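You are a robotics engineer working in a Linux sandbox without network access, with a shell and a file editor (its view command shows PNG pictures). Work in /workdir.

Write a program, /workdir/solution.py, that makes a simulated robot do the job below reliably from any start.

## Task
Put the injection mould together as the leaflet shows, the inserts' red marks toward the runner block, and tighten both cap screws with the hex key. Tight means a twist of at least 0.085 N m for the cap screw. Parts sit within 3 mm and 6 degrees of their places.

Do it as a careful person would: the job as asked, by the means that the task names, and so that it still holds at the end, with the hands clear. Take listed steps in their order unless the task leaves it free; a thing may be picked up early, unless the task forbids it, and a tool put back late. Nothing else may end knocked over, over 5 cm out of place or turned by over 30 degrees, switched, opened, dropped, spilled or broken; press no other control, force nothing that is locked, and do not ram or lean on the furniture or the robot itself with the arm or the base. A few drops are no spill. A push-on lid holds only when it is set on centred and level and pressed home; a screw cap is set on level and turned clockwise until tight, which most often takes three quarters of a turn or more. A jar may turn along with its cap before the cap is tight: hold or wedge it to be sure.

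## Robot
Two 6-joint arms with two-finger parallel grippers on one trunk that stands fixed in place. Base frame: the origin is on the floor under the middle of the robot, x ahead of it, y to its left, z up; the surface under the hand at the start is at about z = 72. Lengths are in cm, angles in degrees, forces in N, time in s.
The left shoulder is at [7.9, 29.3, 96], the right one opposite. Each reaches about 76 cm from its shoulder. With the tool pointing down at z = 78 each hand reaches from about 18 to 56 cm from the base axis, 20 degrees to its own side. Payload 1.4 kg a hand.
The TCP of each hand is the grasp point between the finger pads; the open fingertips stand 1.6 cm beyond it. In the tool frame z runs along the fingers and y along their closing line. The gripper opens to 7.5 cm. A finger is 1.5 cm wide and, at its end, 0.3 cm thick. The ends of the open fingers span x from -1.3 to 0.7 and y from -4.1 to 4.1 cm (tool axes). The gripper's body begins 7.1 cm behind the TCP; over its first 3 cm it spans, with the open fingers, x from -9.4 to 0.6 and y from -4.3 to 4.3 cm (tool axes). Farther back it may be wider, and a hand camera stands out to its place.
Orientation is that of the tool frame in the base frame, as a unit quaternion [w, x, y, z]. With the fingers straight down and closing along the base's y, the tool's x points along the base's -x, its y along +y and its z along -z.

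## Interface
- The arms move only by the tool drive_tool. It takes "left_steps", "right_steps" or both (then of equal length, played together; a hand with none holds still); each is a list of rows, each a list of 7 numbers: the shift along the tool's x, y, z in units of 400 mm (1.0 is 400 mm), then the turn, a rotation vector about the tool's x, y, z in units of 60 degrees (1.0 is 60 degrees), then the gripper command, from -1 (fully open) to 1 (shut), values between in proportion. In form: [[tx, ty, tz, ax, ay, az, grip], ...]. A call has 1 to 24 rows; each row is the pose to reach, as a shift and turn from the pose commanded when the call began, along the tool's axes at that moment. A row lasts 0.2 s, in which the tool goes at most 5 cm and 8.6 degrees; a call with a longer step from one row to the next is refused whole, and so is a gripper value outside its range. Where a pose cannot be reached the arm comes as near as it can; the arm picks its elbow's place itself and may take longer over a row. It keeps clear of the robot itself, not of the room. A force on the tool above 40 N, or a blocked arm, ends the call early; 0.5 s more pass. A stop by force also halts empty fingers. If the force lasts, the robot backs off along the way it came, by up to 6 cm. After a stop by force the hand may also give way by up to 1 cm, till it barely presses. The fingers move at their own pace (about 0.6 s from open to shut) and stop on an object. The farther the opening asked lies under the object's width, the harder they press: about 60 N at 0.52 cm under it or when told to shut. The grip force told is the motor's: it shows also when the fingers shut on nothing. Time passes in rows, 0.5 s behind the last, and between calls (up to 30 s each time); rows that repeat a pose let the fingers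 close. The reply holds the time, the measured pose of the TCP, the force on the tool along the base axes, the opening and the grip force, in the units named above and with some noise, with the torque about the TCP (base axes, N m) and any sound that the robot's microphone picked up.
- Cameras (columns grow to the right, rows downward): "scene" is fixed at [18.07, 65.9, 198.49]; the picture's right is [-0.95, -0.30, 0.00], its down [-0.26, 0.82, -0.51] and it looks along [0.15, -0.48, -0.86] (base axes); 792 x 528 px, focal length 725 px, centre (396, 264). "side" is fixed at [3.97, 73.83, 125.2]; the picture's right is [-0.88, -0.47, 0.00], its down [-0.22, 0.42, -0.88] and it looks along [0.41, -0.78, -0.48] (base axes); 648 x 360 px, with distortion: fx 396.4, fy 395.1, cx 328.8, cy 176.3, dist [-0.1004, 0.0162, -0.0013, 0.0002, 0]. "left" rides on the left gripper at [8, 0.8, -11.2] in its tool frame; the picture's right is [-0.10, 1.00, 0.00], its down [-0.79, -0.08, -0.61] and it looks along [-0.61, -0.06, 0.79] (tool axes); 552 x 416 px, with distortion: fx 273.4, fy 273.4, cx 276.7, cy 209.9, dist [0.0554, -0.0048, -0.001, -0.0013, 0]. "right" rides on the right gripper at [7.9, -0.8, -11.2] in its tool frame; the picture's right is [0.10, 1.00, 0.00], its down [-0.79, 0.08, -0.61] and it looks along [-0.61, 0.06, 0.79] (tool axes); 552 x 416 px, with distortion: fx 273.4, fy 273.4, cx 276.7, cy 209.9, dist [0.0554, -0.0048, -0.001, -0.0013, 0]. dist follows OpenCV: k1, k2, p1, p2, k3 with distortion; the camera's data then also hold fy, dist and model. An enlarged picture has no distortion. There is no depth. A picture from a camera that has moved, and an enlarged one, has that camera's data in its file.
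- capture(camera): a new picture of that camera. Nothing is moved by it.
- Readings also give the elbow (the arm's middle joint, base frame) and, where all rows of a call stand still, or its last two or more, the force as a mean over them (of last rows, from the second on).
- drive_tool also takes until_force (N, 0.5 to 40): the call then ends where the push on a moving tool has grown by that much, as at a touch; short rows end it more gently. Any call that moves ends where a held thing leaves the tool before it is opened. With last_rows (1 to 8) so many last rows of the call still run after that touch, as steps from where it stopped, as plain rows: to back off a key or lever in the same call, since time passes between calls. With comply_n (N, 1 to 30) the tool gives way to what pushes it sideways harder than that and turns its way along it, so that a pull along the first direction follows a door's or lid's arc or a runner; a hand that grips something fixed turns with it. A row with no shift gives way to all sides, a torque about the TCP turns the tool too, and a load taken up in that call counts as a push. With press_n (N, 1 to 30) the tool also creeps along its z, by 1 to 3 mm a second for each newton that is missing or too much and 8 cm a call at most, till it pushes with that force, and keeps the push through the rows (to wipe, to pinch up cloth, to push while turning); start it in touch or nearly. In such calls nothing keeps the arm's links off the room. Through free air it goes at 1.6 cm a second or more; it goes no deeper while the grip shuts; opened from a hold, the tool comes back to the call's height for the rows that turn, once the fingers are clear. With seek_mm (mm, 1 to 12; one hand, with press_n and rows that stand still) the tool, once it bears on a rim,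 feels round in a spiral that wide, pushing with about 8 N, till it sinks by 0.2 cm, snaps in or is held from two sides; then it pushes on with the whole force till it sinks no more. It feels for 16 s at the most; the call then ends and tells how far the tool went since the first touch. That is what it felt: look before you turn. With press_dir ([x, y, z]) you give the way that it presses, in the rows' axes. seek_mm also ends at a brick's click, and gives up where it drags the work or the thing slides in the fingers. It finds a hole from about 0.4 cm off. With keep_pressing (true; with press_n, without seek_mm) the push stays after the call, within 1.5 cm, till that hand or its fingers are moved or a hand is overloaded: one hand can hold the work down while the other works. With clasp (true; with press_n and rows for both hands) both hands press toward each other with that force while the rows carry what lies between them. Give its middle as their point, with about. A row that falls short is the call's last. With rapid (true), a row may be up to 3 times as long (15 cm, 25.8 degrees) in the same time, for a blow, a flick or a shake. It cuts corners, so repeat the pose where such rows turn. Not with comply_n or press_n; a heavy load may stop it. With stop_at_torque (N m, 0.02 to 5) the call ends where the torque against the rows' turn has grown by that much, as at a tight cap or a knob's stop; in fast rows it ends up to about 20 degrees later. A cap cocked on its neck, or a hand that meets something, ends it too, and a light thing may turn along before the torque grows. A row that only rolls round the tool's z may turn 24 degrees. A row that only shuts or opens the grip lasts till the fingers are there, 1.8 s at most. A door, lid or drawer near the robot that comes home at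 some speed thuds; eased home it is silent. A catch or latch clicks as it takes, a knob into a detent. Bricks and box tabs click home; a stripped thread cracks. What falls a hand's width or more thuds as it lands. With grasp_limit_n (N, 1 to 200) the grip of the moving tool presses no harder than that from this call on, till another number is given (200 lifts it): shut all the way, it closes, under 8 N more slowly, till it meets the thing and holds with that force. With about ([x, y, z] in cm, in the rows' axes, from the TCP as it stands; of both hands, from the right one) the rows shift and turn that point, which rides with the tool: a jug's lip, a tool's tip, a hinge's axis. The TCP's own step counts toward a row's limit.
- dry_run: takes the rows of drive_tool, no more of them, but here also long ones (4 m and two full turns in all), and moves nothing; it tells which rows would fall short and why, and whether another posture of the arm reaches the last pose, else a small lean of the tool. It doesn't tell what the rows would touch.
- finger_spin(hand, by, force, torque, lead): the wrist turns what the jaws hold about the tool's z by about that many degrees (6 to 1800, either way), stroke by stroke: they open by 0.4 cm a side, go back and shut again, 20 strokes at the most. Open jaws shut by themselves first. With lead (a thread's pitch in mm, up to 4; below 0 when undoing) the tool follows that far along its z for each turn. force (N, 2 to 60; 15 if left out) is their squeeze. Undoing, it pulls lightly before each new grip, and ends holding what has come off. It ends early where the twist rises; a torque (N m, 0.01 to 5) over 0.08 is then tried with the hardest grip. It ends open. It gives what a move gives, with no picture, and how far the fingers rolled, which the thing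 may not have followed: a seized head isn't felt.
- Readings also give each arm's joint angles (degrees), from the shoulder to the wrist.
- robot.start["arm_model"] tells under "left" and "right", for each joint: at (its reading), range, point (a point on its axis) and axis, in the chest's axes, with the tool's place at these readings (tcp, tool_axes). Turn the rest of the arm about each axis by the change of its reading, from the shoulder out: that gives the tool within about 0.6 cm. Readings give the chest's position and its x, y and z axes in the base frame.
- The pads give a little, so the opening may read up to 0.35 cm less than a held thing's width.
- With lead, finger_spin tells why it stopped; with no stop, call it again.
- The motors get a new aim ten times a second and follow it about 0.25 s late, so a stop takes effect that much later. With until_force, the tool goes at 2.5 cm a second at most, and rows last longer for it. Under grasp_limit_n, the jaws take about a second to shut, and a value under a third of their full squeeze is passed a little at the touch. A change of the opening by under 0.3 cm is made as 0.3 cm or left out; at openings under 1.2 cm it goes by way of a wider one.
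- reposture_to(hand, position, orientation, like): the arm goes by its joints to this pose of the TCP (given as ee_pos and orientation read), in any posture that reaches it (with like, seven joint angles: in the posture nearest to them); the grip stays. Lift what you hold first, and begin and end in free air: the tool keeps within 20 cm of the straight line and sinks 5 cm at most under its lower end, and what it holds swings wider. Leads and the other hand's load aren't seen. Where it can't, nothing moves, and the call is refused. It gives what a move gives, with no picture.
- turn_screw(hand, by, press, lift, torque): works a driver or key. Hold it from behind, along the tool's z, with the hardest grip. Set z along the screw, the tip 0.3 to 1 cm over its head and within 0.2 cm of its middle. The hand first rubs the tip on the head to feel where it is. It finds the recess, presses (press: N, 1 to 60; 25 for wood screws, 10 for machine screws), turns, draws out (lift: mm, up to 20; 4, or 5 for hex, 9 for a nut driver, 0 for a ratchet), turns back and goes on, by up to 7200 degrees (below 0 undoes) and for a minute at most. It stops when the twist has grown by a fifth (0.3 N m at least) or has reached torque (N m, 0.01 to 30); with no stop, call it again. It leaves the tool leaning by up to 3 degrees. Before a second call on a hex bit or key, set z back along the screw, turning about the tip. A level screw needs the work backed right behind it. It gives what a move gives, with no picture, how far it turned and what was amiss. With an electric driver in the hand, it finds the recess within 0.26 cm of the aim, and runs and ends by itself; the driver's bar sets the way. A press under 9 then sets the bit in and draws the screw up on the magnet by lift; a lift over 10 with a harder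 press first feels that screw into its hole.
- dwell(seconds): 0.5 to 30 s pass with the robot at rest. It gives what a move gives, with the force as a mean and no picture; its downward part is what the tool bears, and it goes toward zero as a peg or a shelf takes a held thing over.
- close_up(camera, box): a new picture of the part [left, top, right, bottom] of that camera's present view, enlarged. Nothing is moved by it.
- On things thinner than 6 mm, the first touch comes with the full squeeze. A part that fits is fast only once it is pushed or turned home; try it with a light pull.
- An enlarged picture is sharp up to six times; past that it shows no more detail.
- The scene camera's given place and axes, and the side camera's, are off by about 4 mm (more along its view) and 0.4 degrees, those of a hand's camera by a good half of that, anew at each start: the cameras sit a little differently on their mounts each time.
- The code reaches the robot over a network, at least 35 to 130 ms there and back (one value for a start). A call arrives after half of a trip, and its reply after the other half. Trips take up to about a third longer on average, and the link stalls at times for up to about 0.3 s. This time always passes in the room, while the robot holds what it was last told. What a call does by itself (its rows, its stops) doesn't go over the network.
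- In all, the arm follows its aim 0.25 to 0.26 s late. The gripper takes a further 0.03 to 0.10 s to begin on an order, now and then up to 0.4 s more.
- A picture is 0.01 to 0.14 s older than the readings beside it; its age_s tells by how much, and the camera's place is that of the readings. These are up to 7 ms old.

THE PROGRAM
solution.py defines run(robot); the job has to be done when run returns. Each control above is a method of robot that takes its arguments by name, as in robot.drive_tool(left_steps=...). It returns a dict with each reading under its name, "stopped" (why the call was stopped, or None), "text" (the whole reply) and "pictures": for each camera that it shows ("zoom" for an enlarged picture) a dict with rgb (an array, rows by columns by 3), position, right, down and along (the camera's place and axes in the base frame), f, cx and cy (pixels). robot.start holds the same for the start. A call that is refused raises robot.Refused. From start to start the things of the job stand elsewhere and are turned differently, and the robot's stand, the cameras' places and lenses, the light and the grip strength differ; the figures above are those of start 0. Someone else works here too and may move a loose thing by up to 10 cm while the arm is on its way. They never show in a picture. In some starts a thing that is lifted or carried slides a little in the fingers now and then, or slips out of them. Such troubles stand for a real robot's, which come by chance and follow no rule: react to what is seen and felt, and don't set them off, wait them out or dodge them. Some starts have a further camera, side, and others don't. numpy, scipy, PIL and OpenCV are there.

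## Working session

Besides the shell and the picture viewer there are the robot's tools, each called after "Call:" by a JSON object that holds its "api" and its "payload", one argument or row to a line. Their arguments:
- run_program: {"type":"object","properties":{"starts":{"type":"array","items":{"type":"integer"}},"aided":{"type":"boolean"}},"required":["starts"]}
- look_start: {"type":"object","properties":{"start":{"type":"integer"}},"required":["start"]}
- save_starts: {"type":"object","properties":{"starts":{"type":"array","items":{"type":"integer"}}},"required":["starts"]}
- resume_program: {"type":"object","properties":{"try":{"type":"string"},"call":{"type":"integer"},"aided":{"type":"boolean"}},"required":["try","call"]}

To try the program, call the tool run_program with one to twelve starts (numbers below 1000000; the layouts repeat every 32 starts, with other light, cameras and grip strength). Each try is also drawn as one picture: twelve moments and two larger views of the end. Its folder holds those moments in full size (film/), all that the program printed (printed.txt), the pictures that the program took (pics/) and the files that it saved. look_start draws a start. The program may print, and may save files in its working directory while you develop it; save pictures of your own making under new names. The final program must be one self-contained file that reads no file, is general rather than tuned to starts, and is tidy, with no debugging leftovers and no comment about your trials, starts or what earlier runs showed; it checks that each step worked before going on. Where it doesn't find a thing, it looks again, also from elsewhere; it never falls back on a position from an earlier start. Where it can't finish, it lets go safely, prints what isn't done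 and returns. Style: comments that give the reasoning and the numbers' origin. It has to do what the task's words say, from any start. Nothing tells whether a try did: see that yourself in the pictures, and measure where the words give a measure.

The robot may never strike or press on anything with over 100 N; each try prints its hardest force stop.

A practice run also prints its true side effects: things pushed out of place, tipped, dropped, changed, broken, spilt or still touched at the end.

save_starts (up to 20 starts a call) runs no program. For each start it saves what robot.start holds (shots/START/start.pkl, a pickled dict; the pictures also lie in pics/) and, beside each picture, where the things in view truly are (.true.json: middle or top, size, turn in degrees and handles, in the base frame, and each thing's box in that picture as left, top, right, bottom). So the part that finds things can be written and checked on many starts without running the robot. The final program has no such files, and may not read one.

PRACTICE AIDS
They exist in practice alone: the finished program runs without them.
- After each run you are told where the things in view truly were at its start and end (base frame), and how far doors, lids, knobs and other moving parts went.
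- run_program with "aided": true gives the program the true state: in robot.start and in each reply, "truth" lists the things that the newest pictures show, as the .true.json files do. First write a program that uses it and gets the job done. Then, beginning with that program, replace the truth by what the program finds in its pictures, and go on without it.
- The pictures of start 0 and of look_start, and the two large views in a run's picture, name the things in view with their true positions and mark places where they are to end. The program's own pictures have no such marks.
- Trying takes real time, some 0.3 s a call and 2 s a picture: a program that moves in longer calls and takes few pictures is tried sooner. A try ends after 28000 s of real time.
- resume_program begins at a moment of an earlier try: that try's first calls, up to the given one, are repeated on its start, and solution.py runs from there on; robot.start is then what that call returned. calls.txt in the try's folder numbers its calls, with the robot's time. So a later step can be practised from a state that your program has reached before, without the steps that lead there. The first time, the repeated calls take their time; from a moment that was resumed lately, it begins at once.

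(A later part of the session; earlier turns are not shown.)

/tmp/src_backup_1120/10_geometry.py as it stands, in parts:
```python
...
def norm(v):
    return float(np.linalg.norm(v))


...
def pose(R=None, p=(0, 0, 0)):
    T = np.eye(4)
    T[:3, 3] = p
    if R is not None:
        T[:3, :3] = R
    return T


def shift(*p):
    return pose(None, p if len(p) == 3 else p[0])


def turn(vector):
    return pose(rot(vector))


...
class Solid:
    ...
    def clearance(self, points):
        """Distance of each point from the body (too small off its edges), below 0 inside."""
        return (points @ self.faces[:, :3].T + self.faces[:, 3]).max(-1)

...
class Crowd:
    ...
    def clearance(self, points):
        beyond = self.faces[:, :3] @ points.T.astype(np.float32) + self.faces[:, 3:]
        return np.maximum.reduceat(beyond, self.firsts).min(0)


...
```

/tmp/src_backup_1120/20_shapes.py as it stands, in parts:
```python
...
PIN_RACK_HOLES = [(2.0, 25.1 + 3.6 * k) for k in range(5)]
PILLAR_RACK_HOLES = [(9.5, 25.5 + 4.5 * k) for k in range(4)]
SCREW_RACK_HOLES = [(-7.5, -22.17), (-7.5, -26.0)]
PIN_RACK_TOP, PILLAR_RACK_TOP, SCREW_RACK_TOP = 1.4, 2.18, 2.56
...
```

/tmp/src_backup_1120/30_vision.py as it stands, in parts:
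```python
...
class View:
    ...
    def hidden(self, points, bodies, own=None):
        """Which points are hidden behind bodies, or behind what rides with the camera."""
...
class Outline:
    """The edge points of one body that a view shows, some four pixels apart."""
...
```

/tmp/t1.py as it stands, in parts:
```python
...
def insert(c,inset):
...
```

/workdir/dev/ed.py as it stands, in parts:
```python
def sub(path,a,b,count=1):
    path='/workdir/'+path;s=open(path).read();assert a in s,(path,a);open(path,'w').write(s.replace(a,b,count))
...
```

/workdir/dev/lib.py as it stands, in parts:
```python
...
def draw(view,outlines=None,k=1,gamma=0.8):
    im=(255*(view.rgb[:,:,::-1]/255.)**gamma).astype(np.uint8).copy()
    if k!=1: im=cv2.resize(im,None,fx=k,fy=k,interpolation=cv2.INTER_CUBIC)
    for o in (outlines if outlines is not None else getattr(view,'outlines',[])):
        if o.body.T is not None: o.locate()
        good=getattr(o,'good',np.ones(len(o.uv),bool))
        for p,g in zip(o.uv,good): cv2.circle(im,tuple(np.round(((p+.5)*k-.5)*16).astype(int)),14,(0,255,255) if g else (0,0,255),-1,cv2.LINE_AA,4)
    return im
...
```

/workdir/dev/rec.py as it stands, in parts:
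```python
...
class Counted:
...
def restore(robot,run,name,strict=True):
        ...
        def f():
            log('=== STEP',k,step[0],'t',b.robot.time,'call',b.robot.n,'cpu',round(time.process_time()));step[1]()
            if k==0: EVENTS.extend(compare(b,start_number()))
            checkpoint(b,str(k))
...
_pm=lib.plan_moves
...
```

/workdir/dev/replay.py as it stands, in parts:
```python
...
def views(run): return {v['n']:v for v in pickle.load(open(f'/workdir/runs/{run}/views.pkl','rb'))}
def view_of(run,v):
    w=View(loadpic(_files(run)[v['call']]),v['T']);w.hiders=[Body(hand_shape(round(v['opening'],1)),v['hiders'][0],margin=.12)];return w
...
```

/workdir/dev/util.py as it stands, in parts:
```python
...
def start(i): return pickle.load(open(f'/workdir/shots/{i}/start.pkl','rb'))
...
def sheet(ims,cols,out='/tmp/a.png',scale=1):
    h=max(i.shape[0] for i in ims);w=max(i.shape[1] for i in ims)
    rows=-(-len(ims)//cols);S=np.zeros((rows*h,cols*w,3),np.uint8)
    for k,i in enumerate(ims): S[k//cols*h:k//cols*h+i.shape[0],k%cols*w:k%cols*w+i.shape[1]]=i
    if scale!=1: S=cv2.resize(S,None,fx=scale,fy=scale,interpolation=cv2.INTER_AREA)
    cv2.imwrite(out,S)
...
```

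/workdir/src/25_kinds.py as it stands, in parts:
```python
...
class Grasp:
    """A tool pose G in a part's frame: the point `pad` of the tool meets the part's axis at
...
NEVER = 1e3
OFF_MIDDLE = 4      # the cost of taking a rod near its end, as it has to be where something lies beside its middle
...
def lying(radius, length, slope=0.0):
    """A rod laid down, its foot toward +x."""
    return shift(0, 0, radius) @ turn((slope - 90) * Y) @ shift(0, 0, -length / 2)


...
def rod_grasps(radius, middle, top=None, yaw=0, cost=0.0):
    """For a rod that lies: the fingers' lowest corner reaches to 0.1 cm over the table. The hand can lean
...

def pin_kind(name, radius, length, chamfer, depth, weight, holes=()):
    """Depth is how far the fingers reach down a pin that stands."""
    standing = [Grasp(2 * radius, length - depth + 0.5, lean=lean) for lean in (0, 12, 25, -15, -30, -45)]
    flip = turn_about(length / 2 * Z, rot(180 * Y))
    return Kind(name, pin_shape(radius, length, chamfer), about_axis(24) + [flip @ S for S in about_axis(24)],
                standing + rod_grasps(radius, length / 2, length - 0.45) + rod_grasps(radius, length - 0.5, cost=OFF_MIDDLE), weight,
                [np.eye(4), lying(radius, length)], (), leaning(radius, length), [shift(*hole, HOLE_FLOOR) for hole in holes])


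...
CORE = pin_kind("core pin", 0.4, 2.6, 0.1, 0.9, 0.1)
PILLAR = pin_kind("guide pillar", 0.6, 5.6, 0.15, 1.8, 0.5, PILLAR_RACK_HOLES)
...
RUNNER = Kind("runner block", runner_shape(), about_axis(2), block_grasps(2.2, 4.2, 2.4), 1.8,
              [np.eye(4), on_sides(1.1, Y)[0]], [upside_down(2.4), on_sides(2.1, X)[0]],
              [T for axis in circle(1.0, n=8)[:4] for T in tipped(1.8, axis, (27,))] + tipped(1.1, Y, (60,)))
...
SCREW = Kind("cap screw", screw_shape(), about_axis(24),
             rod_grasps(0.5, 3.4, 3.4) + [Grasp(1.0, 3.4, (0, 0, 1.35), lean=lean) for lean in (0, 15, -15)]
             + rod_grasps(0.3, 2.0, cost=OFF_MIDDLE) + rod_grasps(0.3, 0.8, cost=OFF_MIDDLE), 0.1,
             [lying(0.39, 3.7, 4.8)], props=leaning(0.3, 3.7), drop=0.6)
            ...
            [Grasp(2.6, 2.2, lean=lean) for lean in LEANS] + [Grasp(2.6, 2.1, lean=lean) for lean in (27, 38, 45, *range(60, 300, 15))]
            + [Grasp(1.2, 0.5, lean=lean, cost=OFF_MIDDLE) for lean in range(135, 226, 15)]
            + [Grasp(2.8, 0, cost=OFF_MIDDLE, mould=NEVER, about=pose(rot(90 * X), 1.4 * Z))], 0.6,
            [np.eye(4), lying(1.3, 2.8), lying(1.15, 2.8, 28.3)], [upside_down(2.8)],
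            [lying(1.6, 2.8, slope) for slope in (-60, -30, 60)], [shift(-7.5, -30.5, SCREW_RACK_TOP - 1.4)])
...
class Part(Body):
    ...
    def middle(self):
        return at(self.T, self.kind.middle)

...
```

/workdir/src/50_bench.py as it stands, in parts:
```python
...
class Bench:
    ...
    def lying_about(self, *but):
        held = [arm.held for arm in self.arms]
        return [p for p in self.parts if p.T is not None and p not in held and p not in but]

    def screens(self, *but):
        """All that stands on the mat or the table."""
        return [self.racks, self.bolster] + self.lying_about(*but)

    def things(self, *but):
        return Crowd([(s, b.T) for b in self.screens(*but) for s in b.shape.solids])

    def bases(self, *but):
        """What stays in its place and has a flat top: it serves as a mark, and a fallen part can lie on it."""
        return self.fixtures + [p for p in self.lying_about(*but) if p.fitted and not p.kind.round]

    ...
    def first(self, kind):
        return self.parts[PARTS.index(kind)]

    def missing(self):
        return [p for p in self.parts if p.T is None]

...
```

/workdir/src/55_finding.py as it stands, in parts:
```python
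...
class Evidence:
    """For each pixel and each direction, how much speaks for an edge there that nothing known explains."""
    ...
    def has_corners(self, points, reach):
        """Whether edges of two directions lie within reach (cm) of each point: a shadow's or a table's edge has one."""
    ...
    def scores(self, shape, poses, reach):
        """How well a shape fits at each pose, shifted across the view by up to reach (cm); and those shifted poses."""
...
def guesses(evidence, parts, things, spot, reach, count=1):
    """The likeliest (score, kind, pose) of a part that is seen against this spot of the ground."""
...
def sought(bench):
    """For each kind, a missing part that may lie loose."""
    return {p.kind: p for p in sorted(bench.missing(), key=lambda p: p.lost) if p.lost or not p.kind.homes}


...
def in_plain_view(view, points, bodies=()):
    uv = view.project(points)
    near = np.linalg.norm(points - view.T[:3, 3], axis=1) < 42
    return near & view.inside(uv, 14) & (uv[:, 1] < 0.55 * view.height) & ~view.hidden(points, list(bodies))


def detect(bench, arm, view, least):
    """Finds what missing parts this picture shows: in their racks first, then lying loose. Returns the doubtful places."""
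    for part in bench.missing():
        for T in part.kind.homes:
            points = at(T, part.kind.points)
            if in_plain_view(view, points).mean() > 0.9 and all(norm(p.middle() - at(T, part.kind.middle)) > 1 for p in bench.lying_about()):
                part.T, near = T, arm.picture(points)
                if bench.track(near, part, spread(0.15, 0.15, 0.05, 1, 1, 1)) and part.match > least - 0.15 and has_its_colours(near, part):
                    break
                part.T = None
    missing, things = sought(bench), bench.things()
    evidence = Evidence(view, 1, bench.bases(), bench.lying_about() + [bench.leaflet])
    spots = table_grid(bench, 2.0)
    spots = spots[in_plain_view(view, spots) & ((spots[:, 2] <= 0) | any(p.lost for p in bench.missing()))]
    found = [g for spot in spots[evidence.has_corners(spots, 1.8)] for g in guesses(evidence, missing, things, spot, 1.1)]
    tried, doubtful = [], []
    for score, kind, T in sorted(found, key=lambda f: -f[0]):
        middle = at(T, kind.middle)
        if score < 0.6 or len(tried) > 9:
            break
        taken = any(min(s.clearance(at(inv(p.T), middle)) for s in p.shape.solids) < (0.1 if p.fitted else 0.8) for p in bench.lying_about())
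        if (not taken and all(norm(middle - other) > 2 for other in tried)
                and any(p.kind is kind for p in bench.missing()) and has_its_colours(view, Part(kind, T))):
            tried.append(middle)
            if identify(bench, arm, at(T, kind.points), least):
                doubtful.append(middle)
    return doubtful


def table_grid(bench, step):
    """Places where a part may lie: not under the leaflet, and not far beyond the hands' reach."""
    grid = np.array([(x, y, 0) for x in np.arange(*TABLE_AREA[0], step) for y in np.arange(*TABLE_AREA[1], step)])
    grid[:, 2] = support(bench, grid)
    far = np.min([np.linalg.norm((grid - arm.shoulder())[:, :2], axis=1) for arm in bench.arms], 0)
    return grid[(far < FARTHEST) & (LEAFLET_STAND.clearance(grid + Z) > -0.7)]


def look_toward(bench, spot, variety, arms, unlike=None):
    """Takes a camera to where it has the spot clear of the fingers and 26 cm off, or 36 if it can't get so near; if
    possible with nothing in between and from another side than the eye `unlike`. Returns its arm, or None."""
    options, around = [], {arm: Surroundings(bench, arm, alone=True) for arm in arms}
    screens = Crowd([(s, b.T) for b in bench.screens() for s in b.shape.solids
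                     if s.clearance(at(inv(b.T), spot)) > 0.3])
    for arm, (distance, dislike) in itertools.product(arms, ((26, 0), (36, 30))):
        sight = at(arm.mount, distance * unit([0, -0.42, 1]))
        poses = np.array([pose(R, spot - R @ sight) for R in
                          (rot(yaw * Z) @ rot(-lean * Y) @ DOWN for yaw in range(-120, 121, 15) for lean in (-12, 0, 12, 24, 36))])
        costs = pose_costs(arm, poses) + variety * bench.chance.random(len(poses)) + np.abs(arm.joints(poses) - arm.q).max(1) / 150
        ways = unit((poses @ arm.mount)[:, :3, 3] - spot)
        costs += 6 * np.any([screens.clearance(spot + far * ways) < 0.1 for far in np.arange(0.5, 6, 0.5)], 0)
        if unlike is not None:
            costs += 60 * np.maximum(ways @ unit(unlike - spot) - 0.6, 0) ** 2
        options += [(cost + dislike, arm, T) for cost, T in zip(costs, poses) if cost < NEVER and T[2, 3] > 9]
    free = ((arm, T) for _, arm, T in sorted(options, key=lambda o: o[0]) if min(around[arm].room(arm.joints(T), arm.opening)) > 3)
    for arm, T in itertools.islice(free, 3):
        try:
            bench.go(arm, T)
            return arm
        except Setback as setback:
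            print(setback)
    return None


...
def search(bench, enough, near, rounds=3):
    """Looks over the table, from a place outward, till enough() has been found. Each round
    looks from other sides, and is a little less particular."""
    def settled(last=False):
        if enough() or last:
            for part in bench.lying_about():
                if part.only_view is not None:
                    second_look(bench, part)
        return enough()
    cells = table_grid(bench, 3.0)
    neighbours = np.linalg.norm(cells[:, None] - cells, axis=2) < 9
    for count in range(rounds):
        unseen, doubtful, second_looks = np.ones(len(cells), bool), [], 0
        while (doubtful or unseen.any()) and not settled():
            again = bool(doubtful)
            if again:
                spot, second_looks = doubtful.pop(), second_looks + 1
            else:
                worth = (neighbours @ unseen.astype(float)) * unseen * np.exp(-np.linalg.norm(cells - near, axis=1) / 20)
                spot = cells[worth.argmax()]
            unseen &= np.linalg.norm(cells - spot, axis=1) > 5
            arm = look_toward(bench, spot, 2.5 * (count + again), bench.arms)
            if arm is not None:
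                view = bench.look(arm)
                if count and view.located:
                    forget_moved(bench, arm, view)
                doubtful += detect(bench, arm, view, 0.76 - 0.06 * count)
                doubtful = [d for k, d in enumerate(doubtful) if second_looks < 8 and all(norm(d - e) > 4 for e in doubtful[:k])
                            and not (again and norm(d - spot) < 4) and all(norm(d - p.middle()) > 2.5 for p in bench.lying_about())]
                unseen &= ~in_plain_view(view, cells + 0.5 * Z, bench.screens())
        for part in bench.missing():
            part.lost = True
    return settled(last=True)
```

View /tmp/a.png

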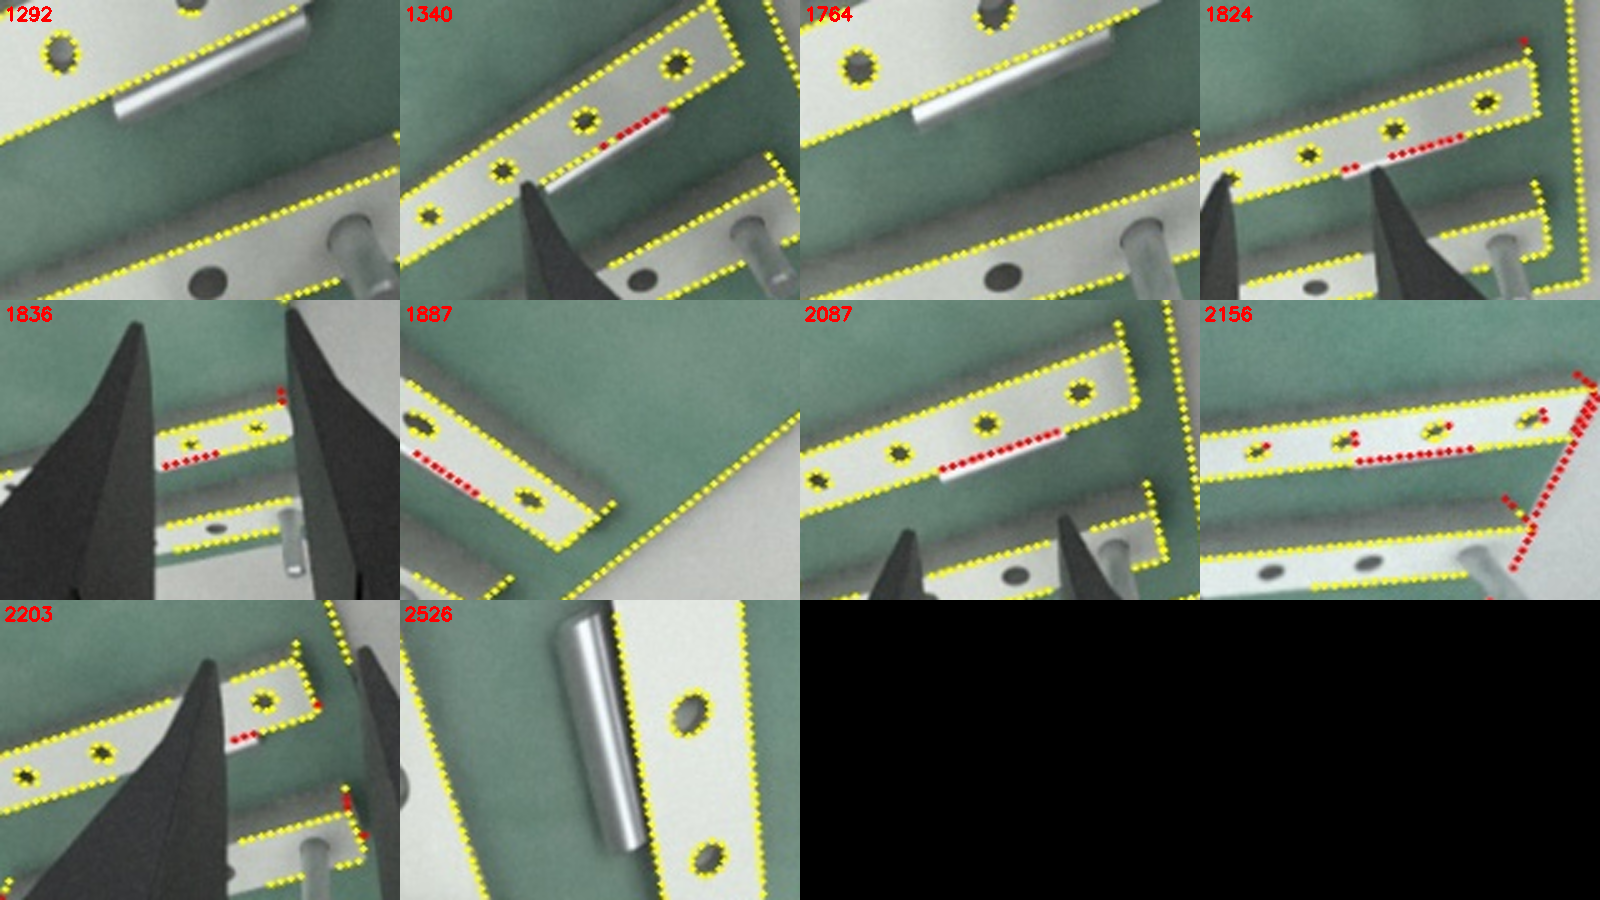

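```bash
cd /workdir; grep -A12 "look #2526" runs/048_start100/log.txt | cut -c1-110; grep -A8 "look #1292" runs/048_start100/log.txt | cut -c1-110; cat > /tmp/an10.py <<'E'
import sys;sys.path.insert(0,'/workdir/dev')
import rec,pickle,replay
from lib import *
import lib
class R: start=dict(start(0)); Refused=Exception
run='048_start100';b=rec.restore(R(),run,'11');V=replay.views(run)
b.first(RUNNER).T=shift(0,-50,-30)
print([(p.kind.name,p.lost) for p in b.missing()])
for n in (1292,1340,1764,2526):
    view=replay.view_of(run,V[n]);missing,things=sought(b),b.things()
    ev=Evidence(view,1,b.bases(),b.lying_about()+[b.leaflet]);spots=table_grid(b,2.0);spots=spots[in_plain_view(view,spots)]
    ok=ev.has_corners(spots,1.8);near=np.linalg.norm(spots[:,:2]-(3.9,35.9),axis=1)<2.5
    print(n,[(s.tolist(),bool(o)) for s,o in zip(spots[near],ok[near])])
    found=sorted([g for s in spots[ok] for g in guesses(ev,missing,things,s,1.1)],key=lambda f:-f[0])
    print([(round(float(s),1),np.round(at(T,k.middle),1).tolist()) for s,k,T in found[:6]])
    T=shift(3.9,35.9,0)@turn(90*Z)@lying(.6,5.6);print(ev.scores(PILLAR.shape,T[None],1.1)[0])
E
./p /tmp/an10.py; grep -n "def racks_shape" -A14 src/20_shapes.py
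```

```text
  look #2526 left t=3201.1 ok=True 328/329 [ 0.07  0.19  0.16 -0.36 -0.2   0.1 ]
  track #2527 guide pillar True 0.88/165 [-0.02  0.03  0.    0.3   0.28 -0.02]
    follow 3 [ 0.25  1.59  0.8  -2.23 -0.12 -0.05] err [-0.13 -0.51  0.79 -0.47 -0.21  0.05] tip [-0.1  -0.16 
  track #2528 guide pillar True 0.89/183 [-0.01  0.07  0.02  0.42  0.43 -0.  ]
    jerk [-0.    0.62  0.  ] -> [-0.09  0.04 -0.09 -0.01  0.61  0.  ]
  track #2529 guide pillar True 0.86/181 [-0.08 -0.02  0.    0.38  0.32 -0.  ]
    follow 4 [ 0.18  2.09  1.44 -3.2  -0.43 -0.01] err [-0.05  0.12 -0.12  0.12 -0.26  0.01] tip [-0.04 -0.12 
  track #2530 guide pillar True 0.78/188 [0.06 0.03 0.   0.44 0.44 0.  ]
    jerk [-0.    0.65  0.  ] -> [-0.08 -0.    0.01  0.01  0.51 -0.  ]
  track #2531 guide pillar True 0.78/186 [-0.12  0.03 -0.02  0.45  0.5   0.01]
    follow 5 [ 0.01 -2.25 -3.8   6.05  0.   -0.01] err [-0.03  0.01  0.28 -0.14  0.09  0.01] tip [-0.08  0.01 
  track #2532 guide pillar True 0.89/132 [ 0.03 -0.01 -0.   -0.18 -0.32  0.  ]
> lay_down
  look #1292 left t=2485.1 ok=True 421/426 [-0.   -0.04 -0.01 -0.01  0.    0.13]
  track #1293 guide pillar False 0.07/177 [0. 0. 0. 0. 0. 0.]
  track #1294 guide pillar False 0.09/182 [0. 0. 0. 0. 0. 0.]
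  track #1295 guide pillar False 0.08/183 [0. 0. 0. 0. 0. 0.]
  track #1296 guide pillar False 0.33/123 [0. 0. 0. 0. 0. 0.]
  track #1297 guide pillar False 0.25/157 [0. 0. 0. 0. 0. 0.]
  track #1298 guide pillar False 0.16/150 [0. 0. 0. 0. 0. 0.]
  track #1299 guide pillar False 0.26/156 [0. 0. 0. 0. 0. 0.]
  track #1300 guide pillar False 0.13/160 [0. 0. 0. 0. 0. 0.]
PRINT [('guide pillar', True)]
PRINT 1292 [([2.5, 34.0, 1.4], True), ([4.5, 34.0, 0.0], True), ([4.5, 36.0, 0.0], False), ([4.5, 38.0, 0.0], True)]
PRINT [(3.6, [10.0, 30.0, 2.3]), (3.4, [10.0, 30.0, 2.3]), (3.4, [9.7, 25.4, 2.3]), (3.3, [8.4, 26.3, 4.5]), (3.2, [7.3, 30.8, 4.9]), (3.2, [10.1, 34.2, 2.3])]
PRINT [0.98]
PRINT 1340 [([2.5, 34.0, 1.4], True), ([2.5, 36.0, 1.4], True), ([4.5, 34.0, 0.0], False), ([4.5, 36.0, 0.0], True), ([4.5, 38.0, 0.0], True)]
PRINT [(3.6, [9.5, 34.6, 2.3]), (3.2, [7.9, 34.9, 4.5]), (3.0, [8.0, 34.6, 4.5]), (2.9, [11.2, 33.8, 1.6]), (2.8, [8.0, 35.1, 4.5]), (2.6, [6.5, 34.9, 4.9])]
PRINT [0.13]
PRINT 1764 [([2.5, 34.0, 1.4], True), ([4.5, 34.0, 0.0], True), ([4.5, 36.0, 0.0], True), ([4.5, 38.0, 0.0], True)]
PRINT [(3.6, [9.3, 25.4, 2.3]), (3.6, [9.3, 29.9, 2.3]), (3.3, [9.5, 34.3, 2.3]), (3.2, [9.5, 30.3, 2.3]), (3.2, [9.2, 25.5, 2.3]), (3.0, [9.5, 34.9, 2.3])]
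PRINT [0.23]
PRINT 2526 [([2.5, 36.0, 1.4], True), ([4.5, 34.0, 0.0], True), ([4.5, 36.0, 0.0], False), ([4.5, 38.0, 0.0], True)]
PRINT [(2.6, [4.3, 34.8, 2.8]), (2.6, [9.2, 34.5, 4.9]), (2.1, [8.5, 34.7, 4.9]), (1.8, [4.3, 36.4, 2.3]), (1.4, [9.9, 33.2, 4.9]), (1.3, [10.6, 34.9, 2.3])]
PRINT [4.58]
40:def racks_shape():
41-    shape = Shape()
42-    for x, y, top in [((0.7, 3.3), (23.3, 41.3), PIN_RACK_TOP), ((8.0, 11.0), (23.5, 41.0), PILLAR_RACK_TOP),
43-                      ((-9.1, -5.9), (-32.7, -20.36), SCREW_RACK_TOP),
44-                      ((-1.65, 3.55), (-34.52, -32.52), 1.32), ((-1.65, 0.73), (-27.0, -26.0), 1.32)]:
45-        shape.block(x, y, (0, top), foot=False, shade=-1)
46-    for centre in PIN_RACK_HOLES:
47-        shape.rim(0.455, PIN_RACK_TOP, centre)
48-    for centre in SCREW_RACK_HOLES:
49-        shape.rim(0.35, SCREW_RACK_TOP, centre)
50-    return shape
51-
52-
53-def bolster_shape():
54-    shape = Shape().block(span(4.5), span(11.5), (0, BOLSTER_TOP), foot=False, solid=False)
```

```bash
cd /workdir; ./p - <<'E'
import sys;sys.path.insert(0,'/workdir/dev')
from ed import *
F='src/55_finding.py'
sub('src/20_shapes.py','''    for centre in PIN_RACK_HOLES:
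        shape.rim(0.455, PIN_RACK_TOP, centre)
    for centre in SCREW_RACK_HOLES:
        shape.rim(0.35, SCREW_RACK_TOP, centre)
''','''    for radius, top, holes in ((0.455, PIN_RACK_TOP, PIN_RACK_HOLES), (0.655, PILLAR_RACK_TOP, PILLAR_RACK_HOLES),
                               (0.35, SCREW_RACK_TOP, SCREW_RACK_HOLES)):
        for centre in holes:
            shape.rim(radius, top, centre)
''')
sub(F,'''    spots = table_grid(bench, 2.0)
    spots = spots[in_plain_view(view, spots) & ((spots[:, 2] <= 0) | any(p.lost for p in bench.missing()))]
    found = [g for spot in spots[evidence.has_corners(spots, 1.8)] for g in guesses(evidence, missing, things, spot, 1.1)]
''','''    spots, lost = table_grid(bench, 2.0), [p.kind for p in bench.missing() if p.lost]
    spots = spots[in_plain_view(view, spots) & ((spots[:, 2] <= 0) | bool(lost))]
    spots = spots[evidence.has_corners(spots, 3.2 if PILLAR in lost else 1.8)]      # a lying pillar has corners at its ends alone
    found = [g for spot in spots for g in guesses(evidence, missing, things, spot, 1.1)]
''')
sub(F,'''    cells = table_grid(bench, 3.0)
    neighbours = np.linalg.norm(cells[:, None] - cells, axis=2) < 9
    for count in range(rounds):
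        unseen, doubtful''','''    for count in range(rounds):
        cells = np.r_[table_grid(bench, 3.0), nooks(bench)] if any(p.lost for p in bench.missing()) else table_grid(bench, 3.0)
        neighbours = np.linalg.norm(cells[:, None] - cells, axis=2) < 9
        unseen, doubtful''')
sub(F,'''            unseen &= np.linalg.norm(cells - spot, axis=1) > 5
            arm = look_toward(bench, spot, 2.5 * (count + again), bench.arms)
''','''            arm = look_toward(bench, spot, 2.5 * (count + again), bench.arms)
            unseen &= np.linalg.norm(cells - spot, axis=1) > (5 if arm is None else 3)
''')
sub(F,'cells + 0.5 * Z, bench.screens())','cells + 0.25 * Z, bench.screens())')
sub(F,'''def look_toward(''','''def nooks(bench):
    """Places close beside the things on the table. What rolls ends there, and is hidden from one side."""
    grid = table_grid(bench, 0.5)
    things = bench.things()
    room = np.concatenate([things.clearance(some + 0.9 * Z) for some in np.array_split(grid, 20)])
    return grid[(grid[:, 2] <= 0) & (room > 0.35) & (room < 0.85)][::5]


def look_toward(''')
K='src/25_kinds.py'
sub(K,'''def pin_kind(''','''def end_grasps(radius, length):
    """From end to end, for a rod that has rolled against something. The fingers keep to its free side."""
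    return [Grasp(length, 0, (x, 0, 1.7 - radius), cost=OFF_MIDDLE + 2, mould=NEVER, about=pose(rot(90 * X), length / 2 * Z))
            for x in (0.35, -0.25)]


def pin_kind(''')
sub(K,'''                standing + rod_grasps(radius, length / 2, length - 0.45) + rod_grasps(radius, length - 0.5, cost=OFF_MIDDLE), weight,
                [np.eye(4), lying(radius, length)], (), leaning''','''                standing + rod_grasps(radius, length / 2, length - 0.45) + rod_grasps(radius, length - 0.5, cost=OFF_MIDDLE)
                + end_grasps(radius, length), weight,
                [np.eye(4), lying(radius, length)], (), leaning''')
sub(K,'''rod_grasps(0.3, 0.8, cost=OFF_MIDDLE), 0.1,''','''rod_grasps(0.3, 0.8, cost=OFF_MIDDLE) + end_grasps(0.39, 3.7), 0.1,''')
sub(K,'''            + [Grasp(1.2, 0.5, lean=lean, cost=OFF_MIDDLE) for lean in range(135, 226, 15)]
            + [Grasp(2.8, 0, cost=OFF_MIDDLE, mould=NEVER, about=pose(rot(90 * X), 1.4 * Z))], 0.6,
''','''            + [Grasp(1.2, 0.5, lean=lean, cost=OFF_MIDDLE) for lean in range(135, 226, 15)] + end_grasps(0.6, 2.8), 0.6,
''')
E
cat > /tmp/an11.py <<'E'
import sys;sys.path.insert(0,'/workdir/dev')
import rec,pickle,replay,time
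from lib import *
import lib
class R: start=dict(start(0)); Refused=Exception
run='048_start100';b=rec.restore(R(),run,'11');V=replay.views(run)
b.first(RUNNER).T=shift(0,-50,-30)
t=time.time();print(len(nooks(b)),len(table_grid(b,3.0)),time.time()-t)
ims=[]
for n in (1292,1764,2526):
    view=replay.view_of(run,V[n]);missing,things=sought(b),b.things()
    ev=Evidence(view,1,b.bases(),b.lying_about()+[b.leaflet]);spots=table_grid(b,2.0);spots=spots[in_plain_view(view,spots)]
    ok=ev.has_corners(spots,3.2);t=time.time()
    found=sorted([g for s in spots[ok] for g in guesses(ev,missing,things,s,1.1)],key=lambda f:-f[0])
    print(n,[(round(float(s),1),np.round(at(T,k.middle),1).tolist()) for s,k,T in found[:6]],time.time()-t,view.hidden(np.array([[3.7,36,.25],[4.1,36,.25]]),b.screens()))
    im=draw(view,[Outline(view,b.racks,[],3000)]);ims.append(im)
from util import sheet
sheet(ims,2,scale=1.3)
p=b.missing()[0]
def tryit(kind,goal,L,r):
    out=[]
    p=[q for q in b.parts if q.kind is kind][0];keep=p.T,p.fitted;p.fitted=False
    for x,y,yaw in [(3.3+r,35.9,90),(.7-r,32,90),(8-r,30,90),(11+r,30,90),(-4.5-r,0,90),(4.5+r,0,90),(0,11.5+r,0),(0,-11.5-r,0),(2,23.3-r,0),(-5.9+r,-23,90),(-9.1-r,-26,90),(-16-r,10,90),(16.9+r,-10,90),(0,43+r,0)]:
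        p.T=shift(x,y,0)@turn(yaw*Z)@kind.rests[-1];p.T=shift(*((x,y)-p.middle()[:2]),0 if abs(x)<16 and y<43 else -.8)@p.T
        m=rec._pm(b,p,goal,[]);out.append('-' if m is None else str(len(m))+('e' if m[0].grasp.width>2 else ''))
    p.T,p.fitted=keep;print(kind.name,out)
tryit(PILLAR,STEPS[11][1],5.6,.6);b=rec.restore(R(),'047_start89','4');tryit(CORE,STEPS[4][1],2.6,.4)
b=rec.restore(R(),'047_start89','13');tryit(SCREW,STEPS[13][1],3.7,.5)
E
./p /tmp/an11.py
```

```text
PRINT 148 586 0.2780764102935791
PRINT 1292 [(1.1, [3.2, 35.8, 1.6]), (1.0, [11.5, 39.7, 2.8]), (0.8, [11.2, 39.6, 2.8]), (0.7, [9.7, 39.0, 4.9]), (0.2, [2.9, 37.8, 2.8]), (-0.1, [11.0, 40.0, 2.8])] 0.6773777008056641 [ True False]
PRINT 1764 [(1.0, [11.7, 39.5, 2.8]), (0.9, [10.7, 39.1, 2.8]), (0.7, [9.4, 38.9, 2.3]), (0.6, [8.2, 38.7, 4.9]), (0.5, [8.9, 38.8, 4.9]), (0.4, [3.7, 35.9, 0.6])] 0.5428996086120605 [ True  True]
PRINT 2526 [(3.8, [4.0, 35.9, 0.6]), (2.6, [4.3, 34.8, 2.8]), (1.8, [4.3, 36.4, 2.3]), (0.2, [3.6, 35.5, 2.0]), (0.2, [10.2, 40.5, 2.8]), (0.1, [4.5, 37.7, 2.8])] 0.3852863311767578 [False False]
PRINT guide pillar ['2e', '-', '-', '-', '-', '2e', '2e', '2e', '1', '2e', '-', '1', '2e', '2e']
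PRINT core pin ['3e', '-', '-', '3e', '-', '3e', '3e', '3e', '3e', '3e', '-', '2', '3e', '3e']
PRINT cap screw ['-', '-', '-', '-', '2e', '-', '2e', '-', '2e', '-', '-', '1', '1', '1']
```

View /tmp/a.png

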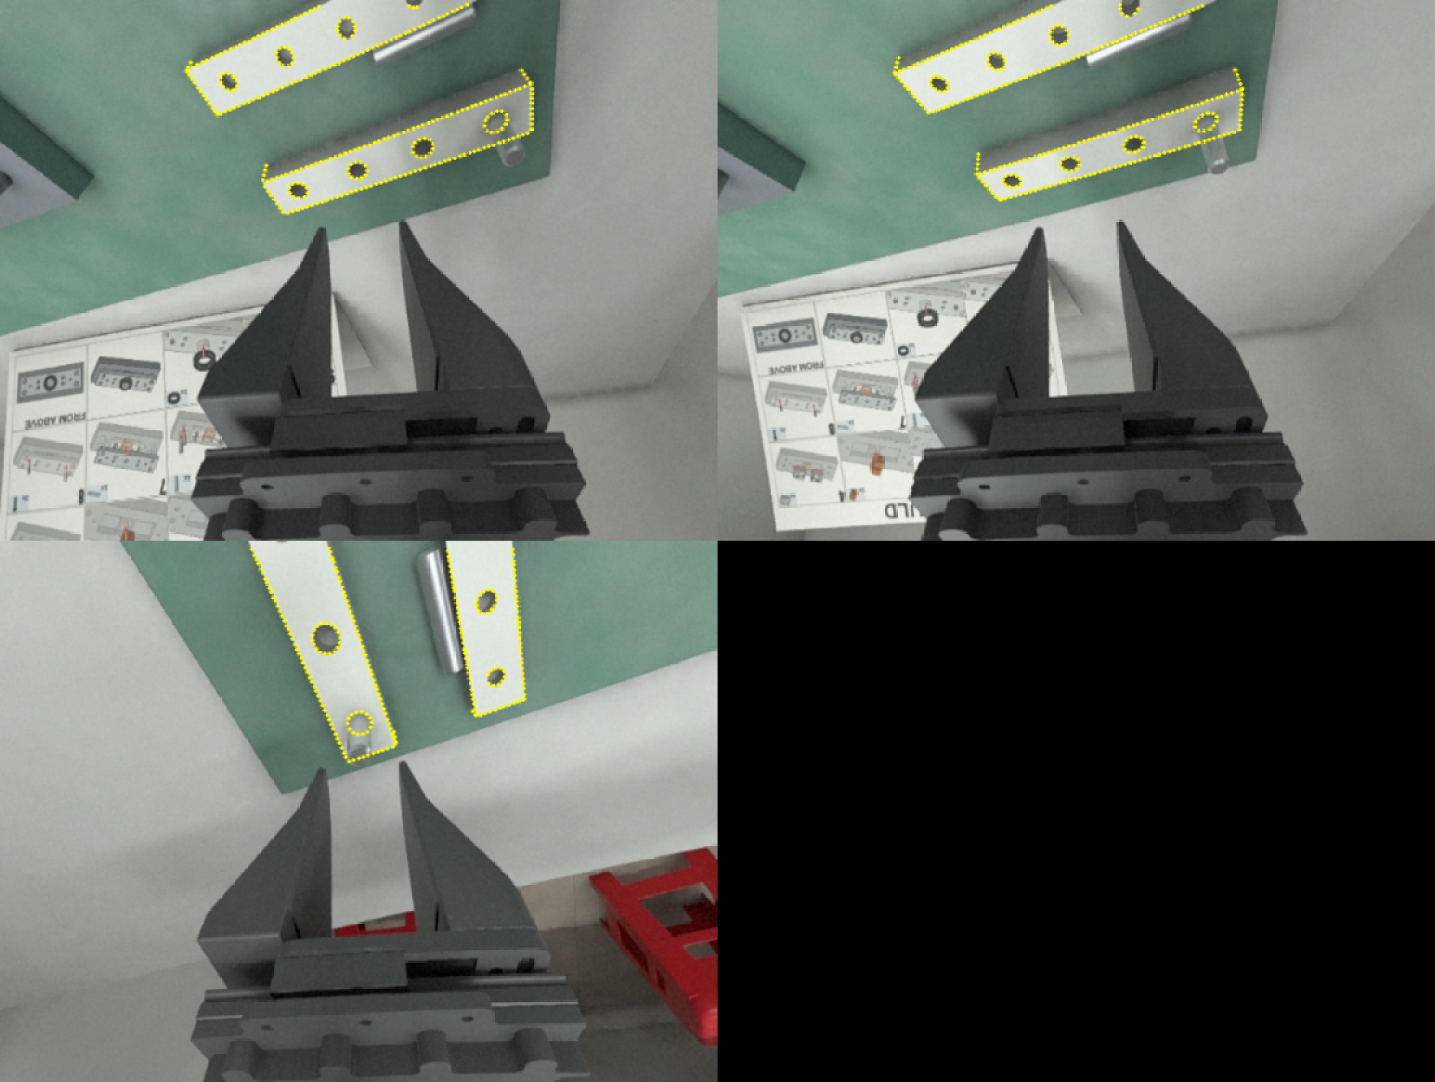

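```bash
cd /workdir && ls && wc -l src/*.py && cat solution.py && cat dev/build.py && ls runs 2>/dev/null | tail -20
```

```text
dev
p
pics
runs
shots
solution.py
src
start0
    13 src/00_head.py
   226 src/10_geometry.py
   167 src/20_shapes.py
   176 src/25_kinds.py
   243 src/30_vision.py
   294 src/40_arm.py
    90 src/45_room.py
   111 src/47_plan.py
   146 src/50_bench.py
   411 src/55_finding.py
   265 src/60_handling.py
   168 src/65_screws.py
   202 src/70_job.py
  2512 total
import sys
sys.path.insert(0,'/workdir/dev')
import rec
rec.trace('take','lay_down','seat','line_up','try_rim','press_down','recover','search','second_look','put_aside','seen_in_mould','twirl','work_key')
P={'sprue bush':.8,'locating ring':.5,'mould plate':.8,'core pin':.2,'guide pillar':.25,'brass sprue pin':.4,'runner block':.9,'cavity insert':.45,'cap screw':.35}
rec.drop_test(lambda p,rng: rng.random()<P.get(p.kind.name,0),rec.start_number())
def run(robot): rec.dev_run(robot,most=3200,stop=19,tolerant=True)
import glob
parts=[open(f).read().strip('\n') for f in sorted(glob.glob('/workdir/src/*.py'))]
open('/workdir/solution.py','w').write('\n\n\n'.join(parts)+'\n')
047_start66
047_start67
047_start69
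047_start70
047_start73
047_start76
047_start81
047_start87
047_start88
047_start89
048_start100
048_start103
048_start106
048_start107
048_start109
048_start111
048_start114
048_start117
048_start123
048_start124
```

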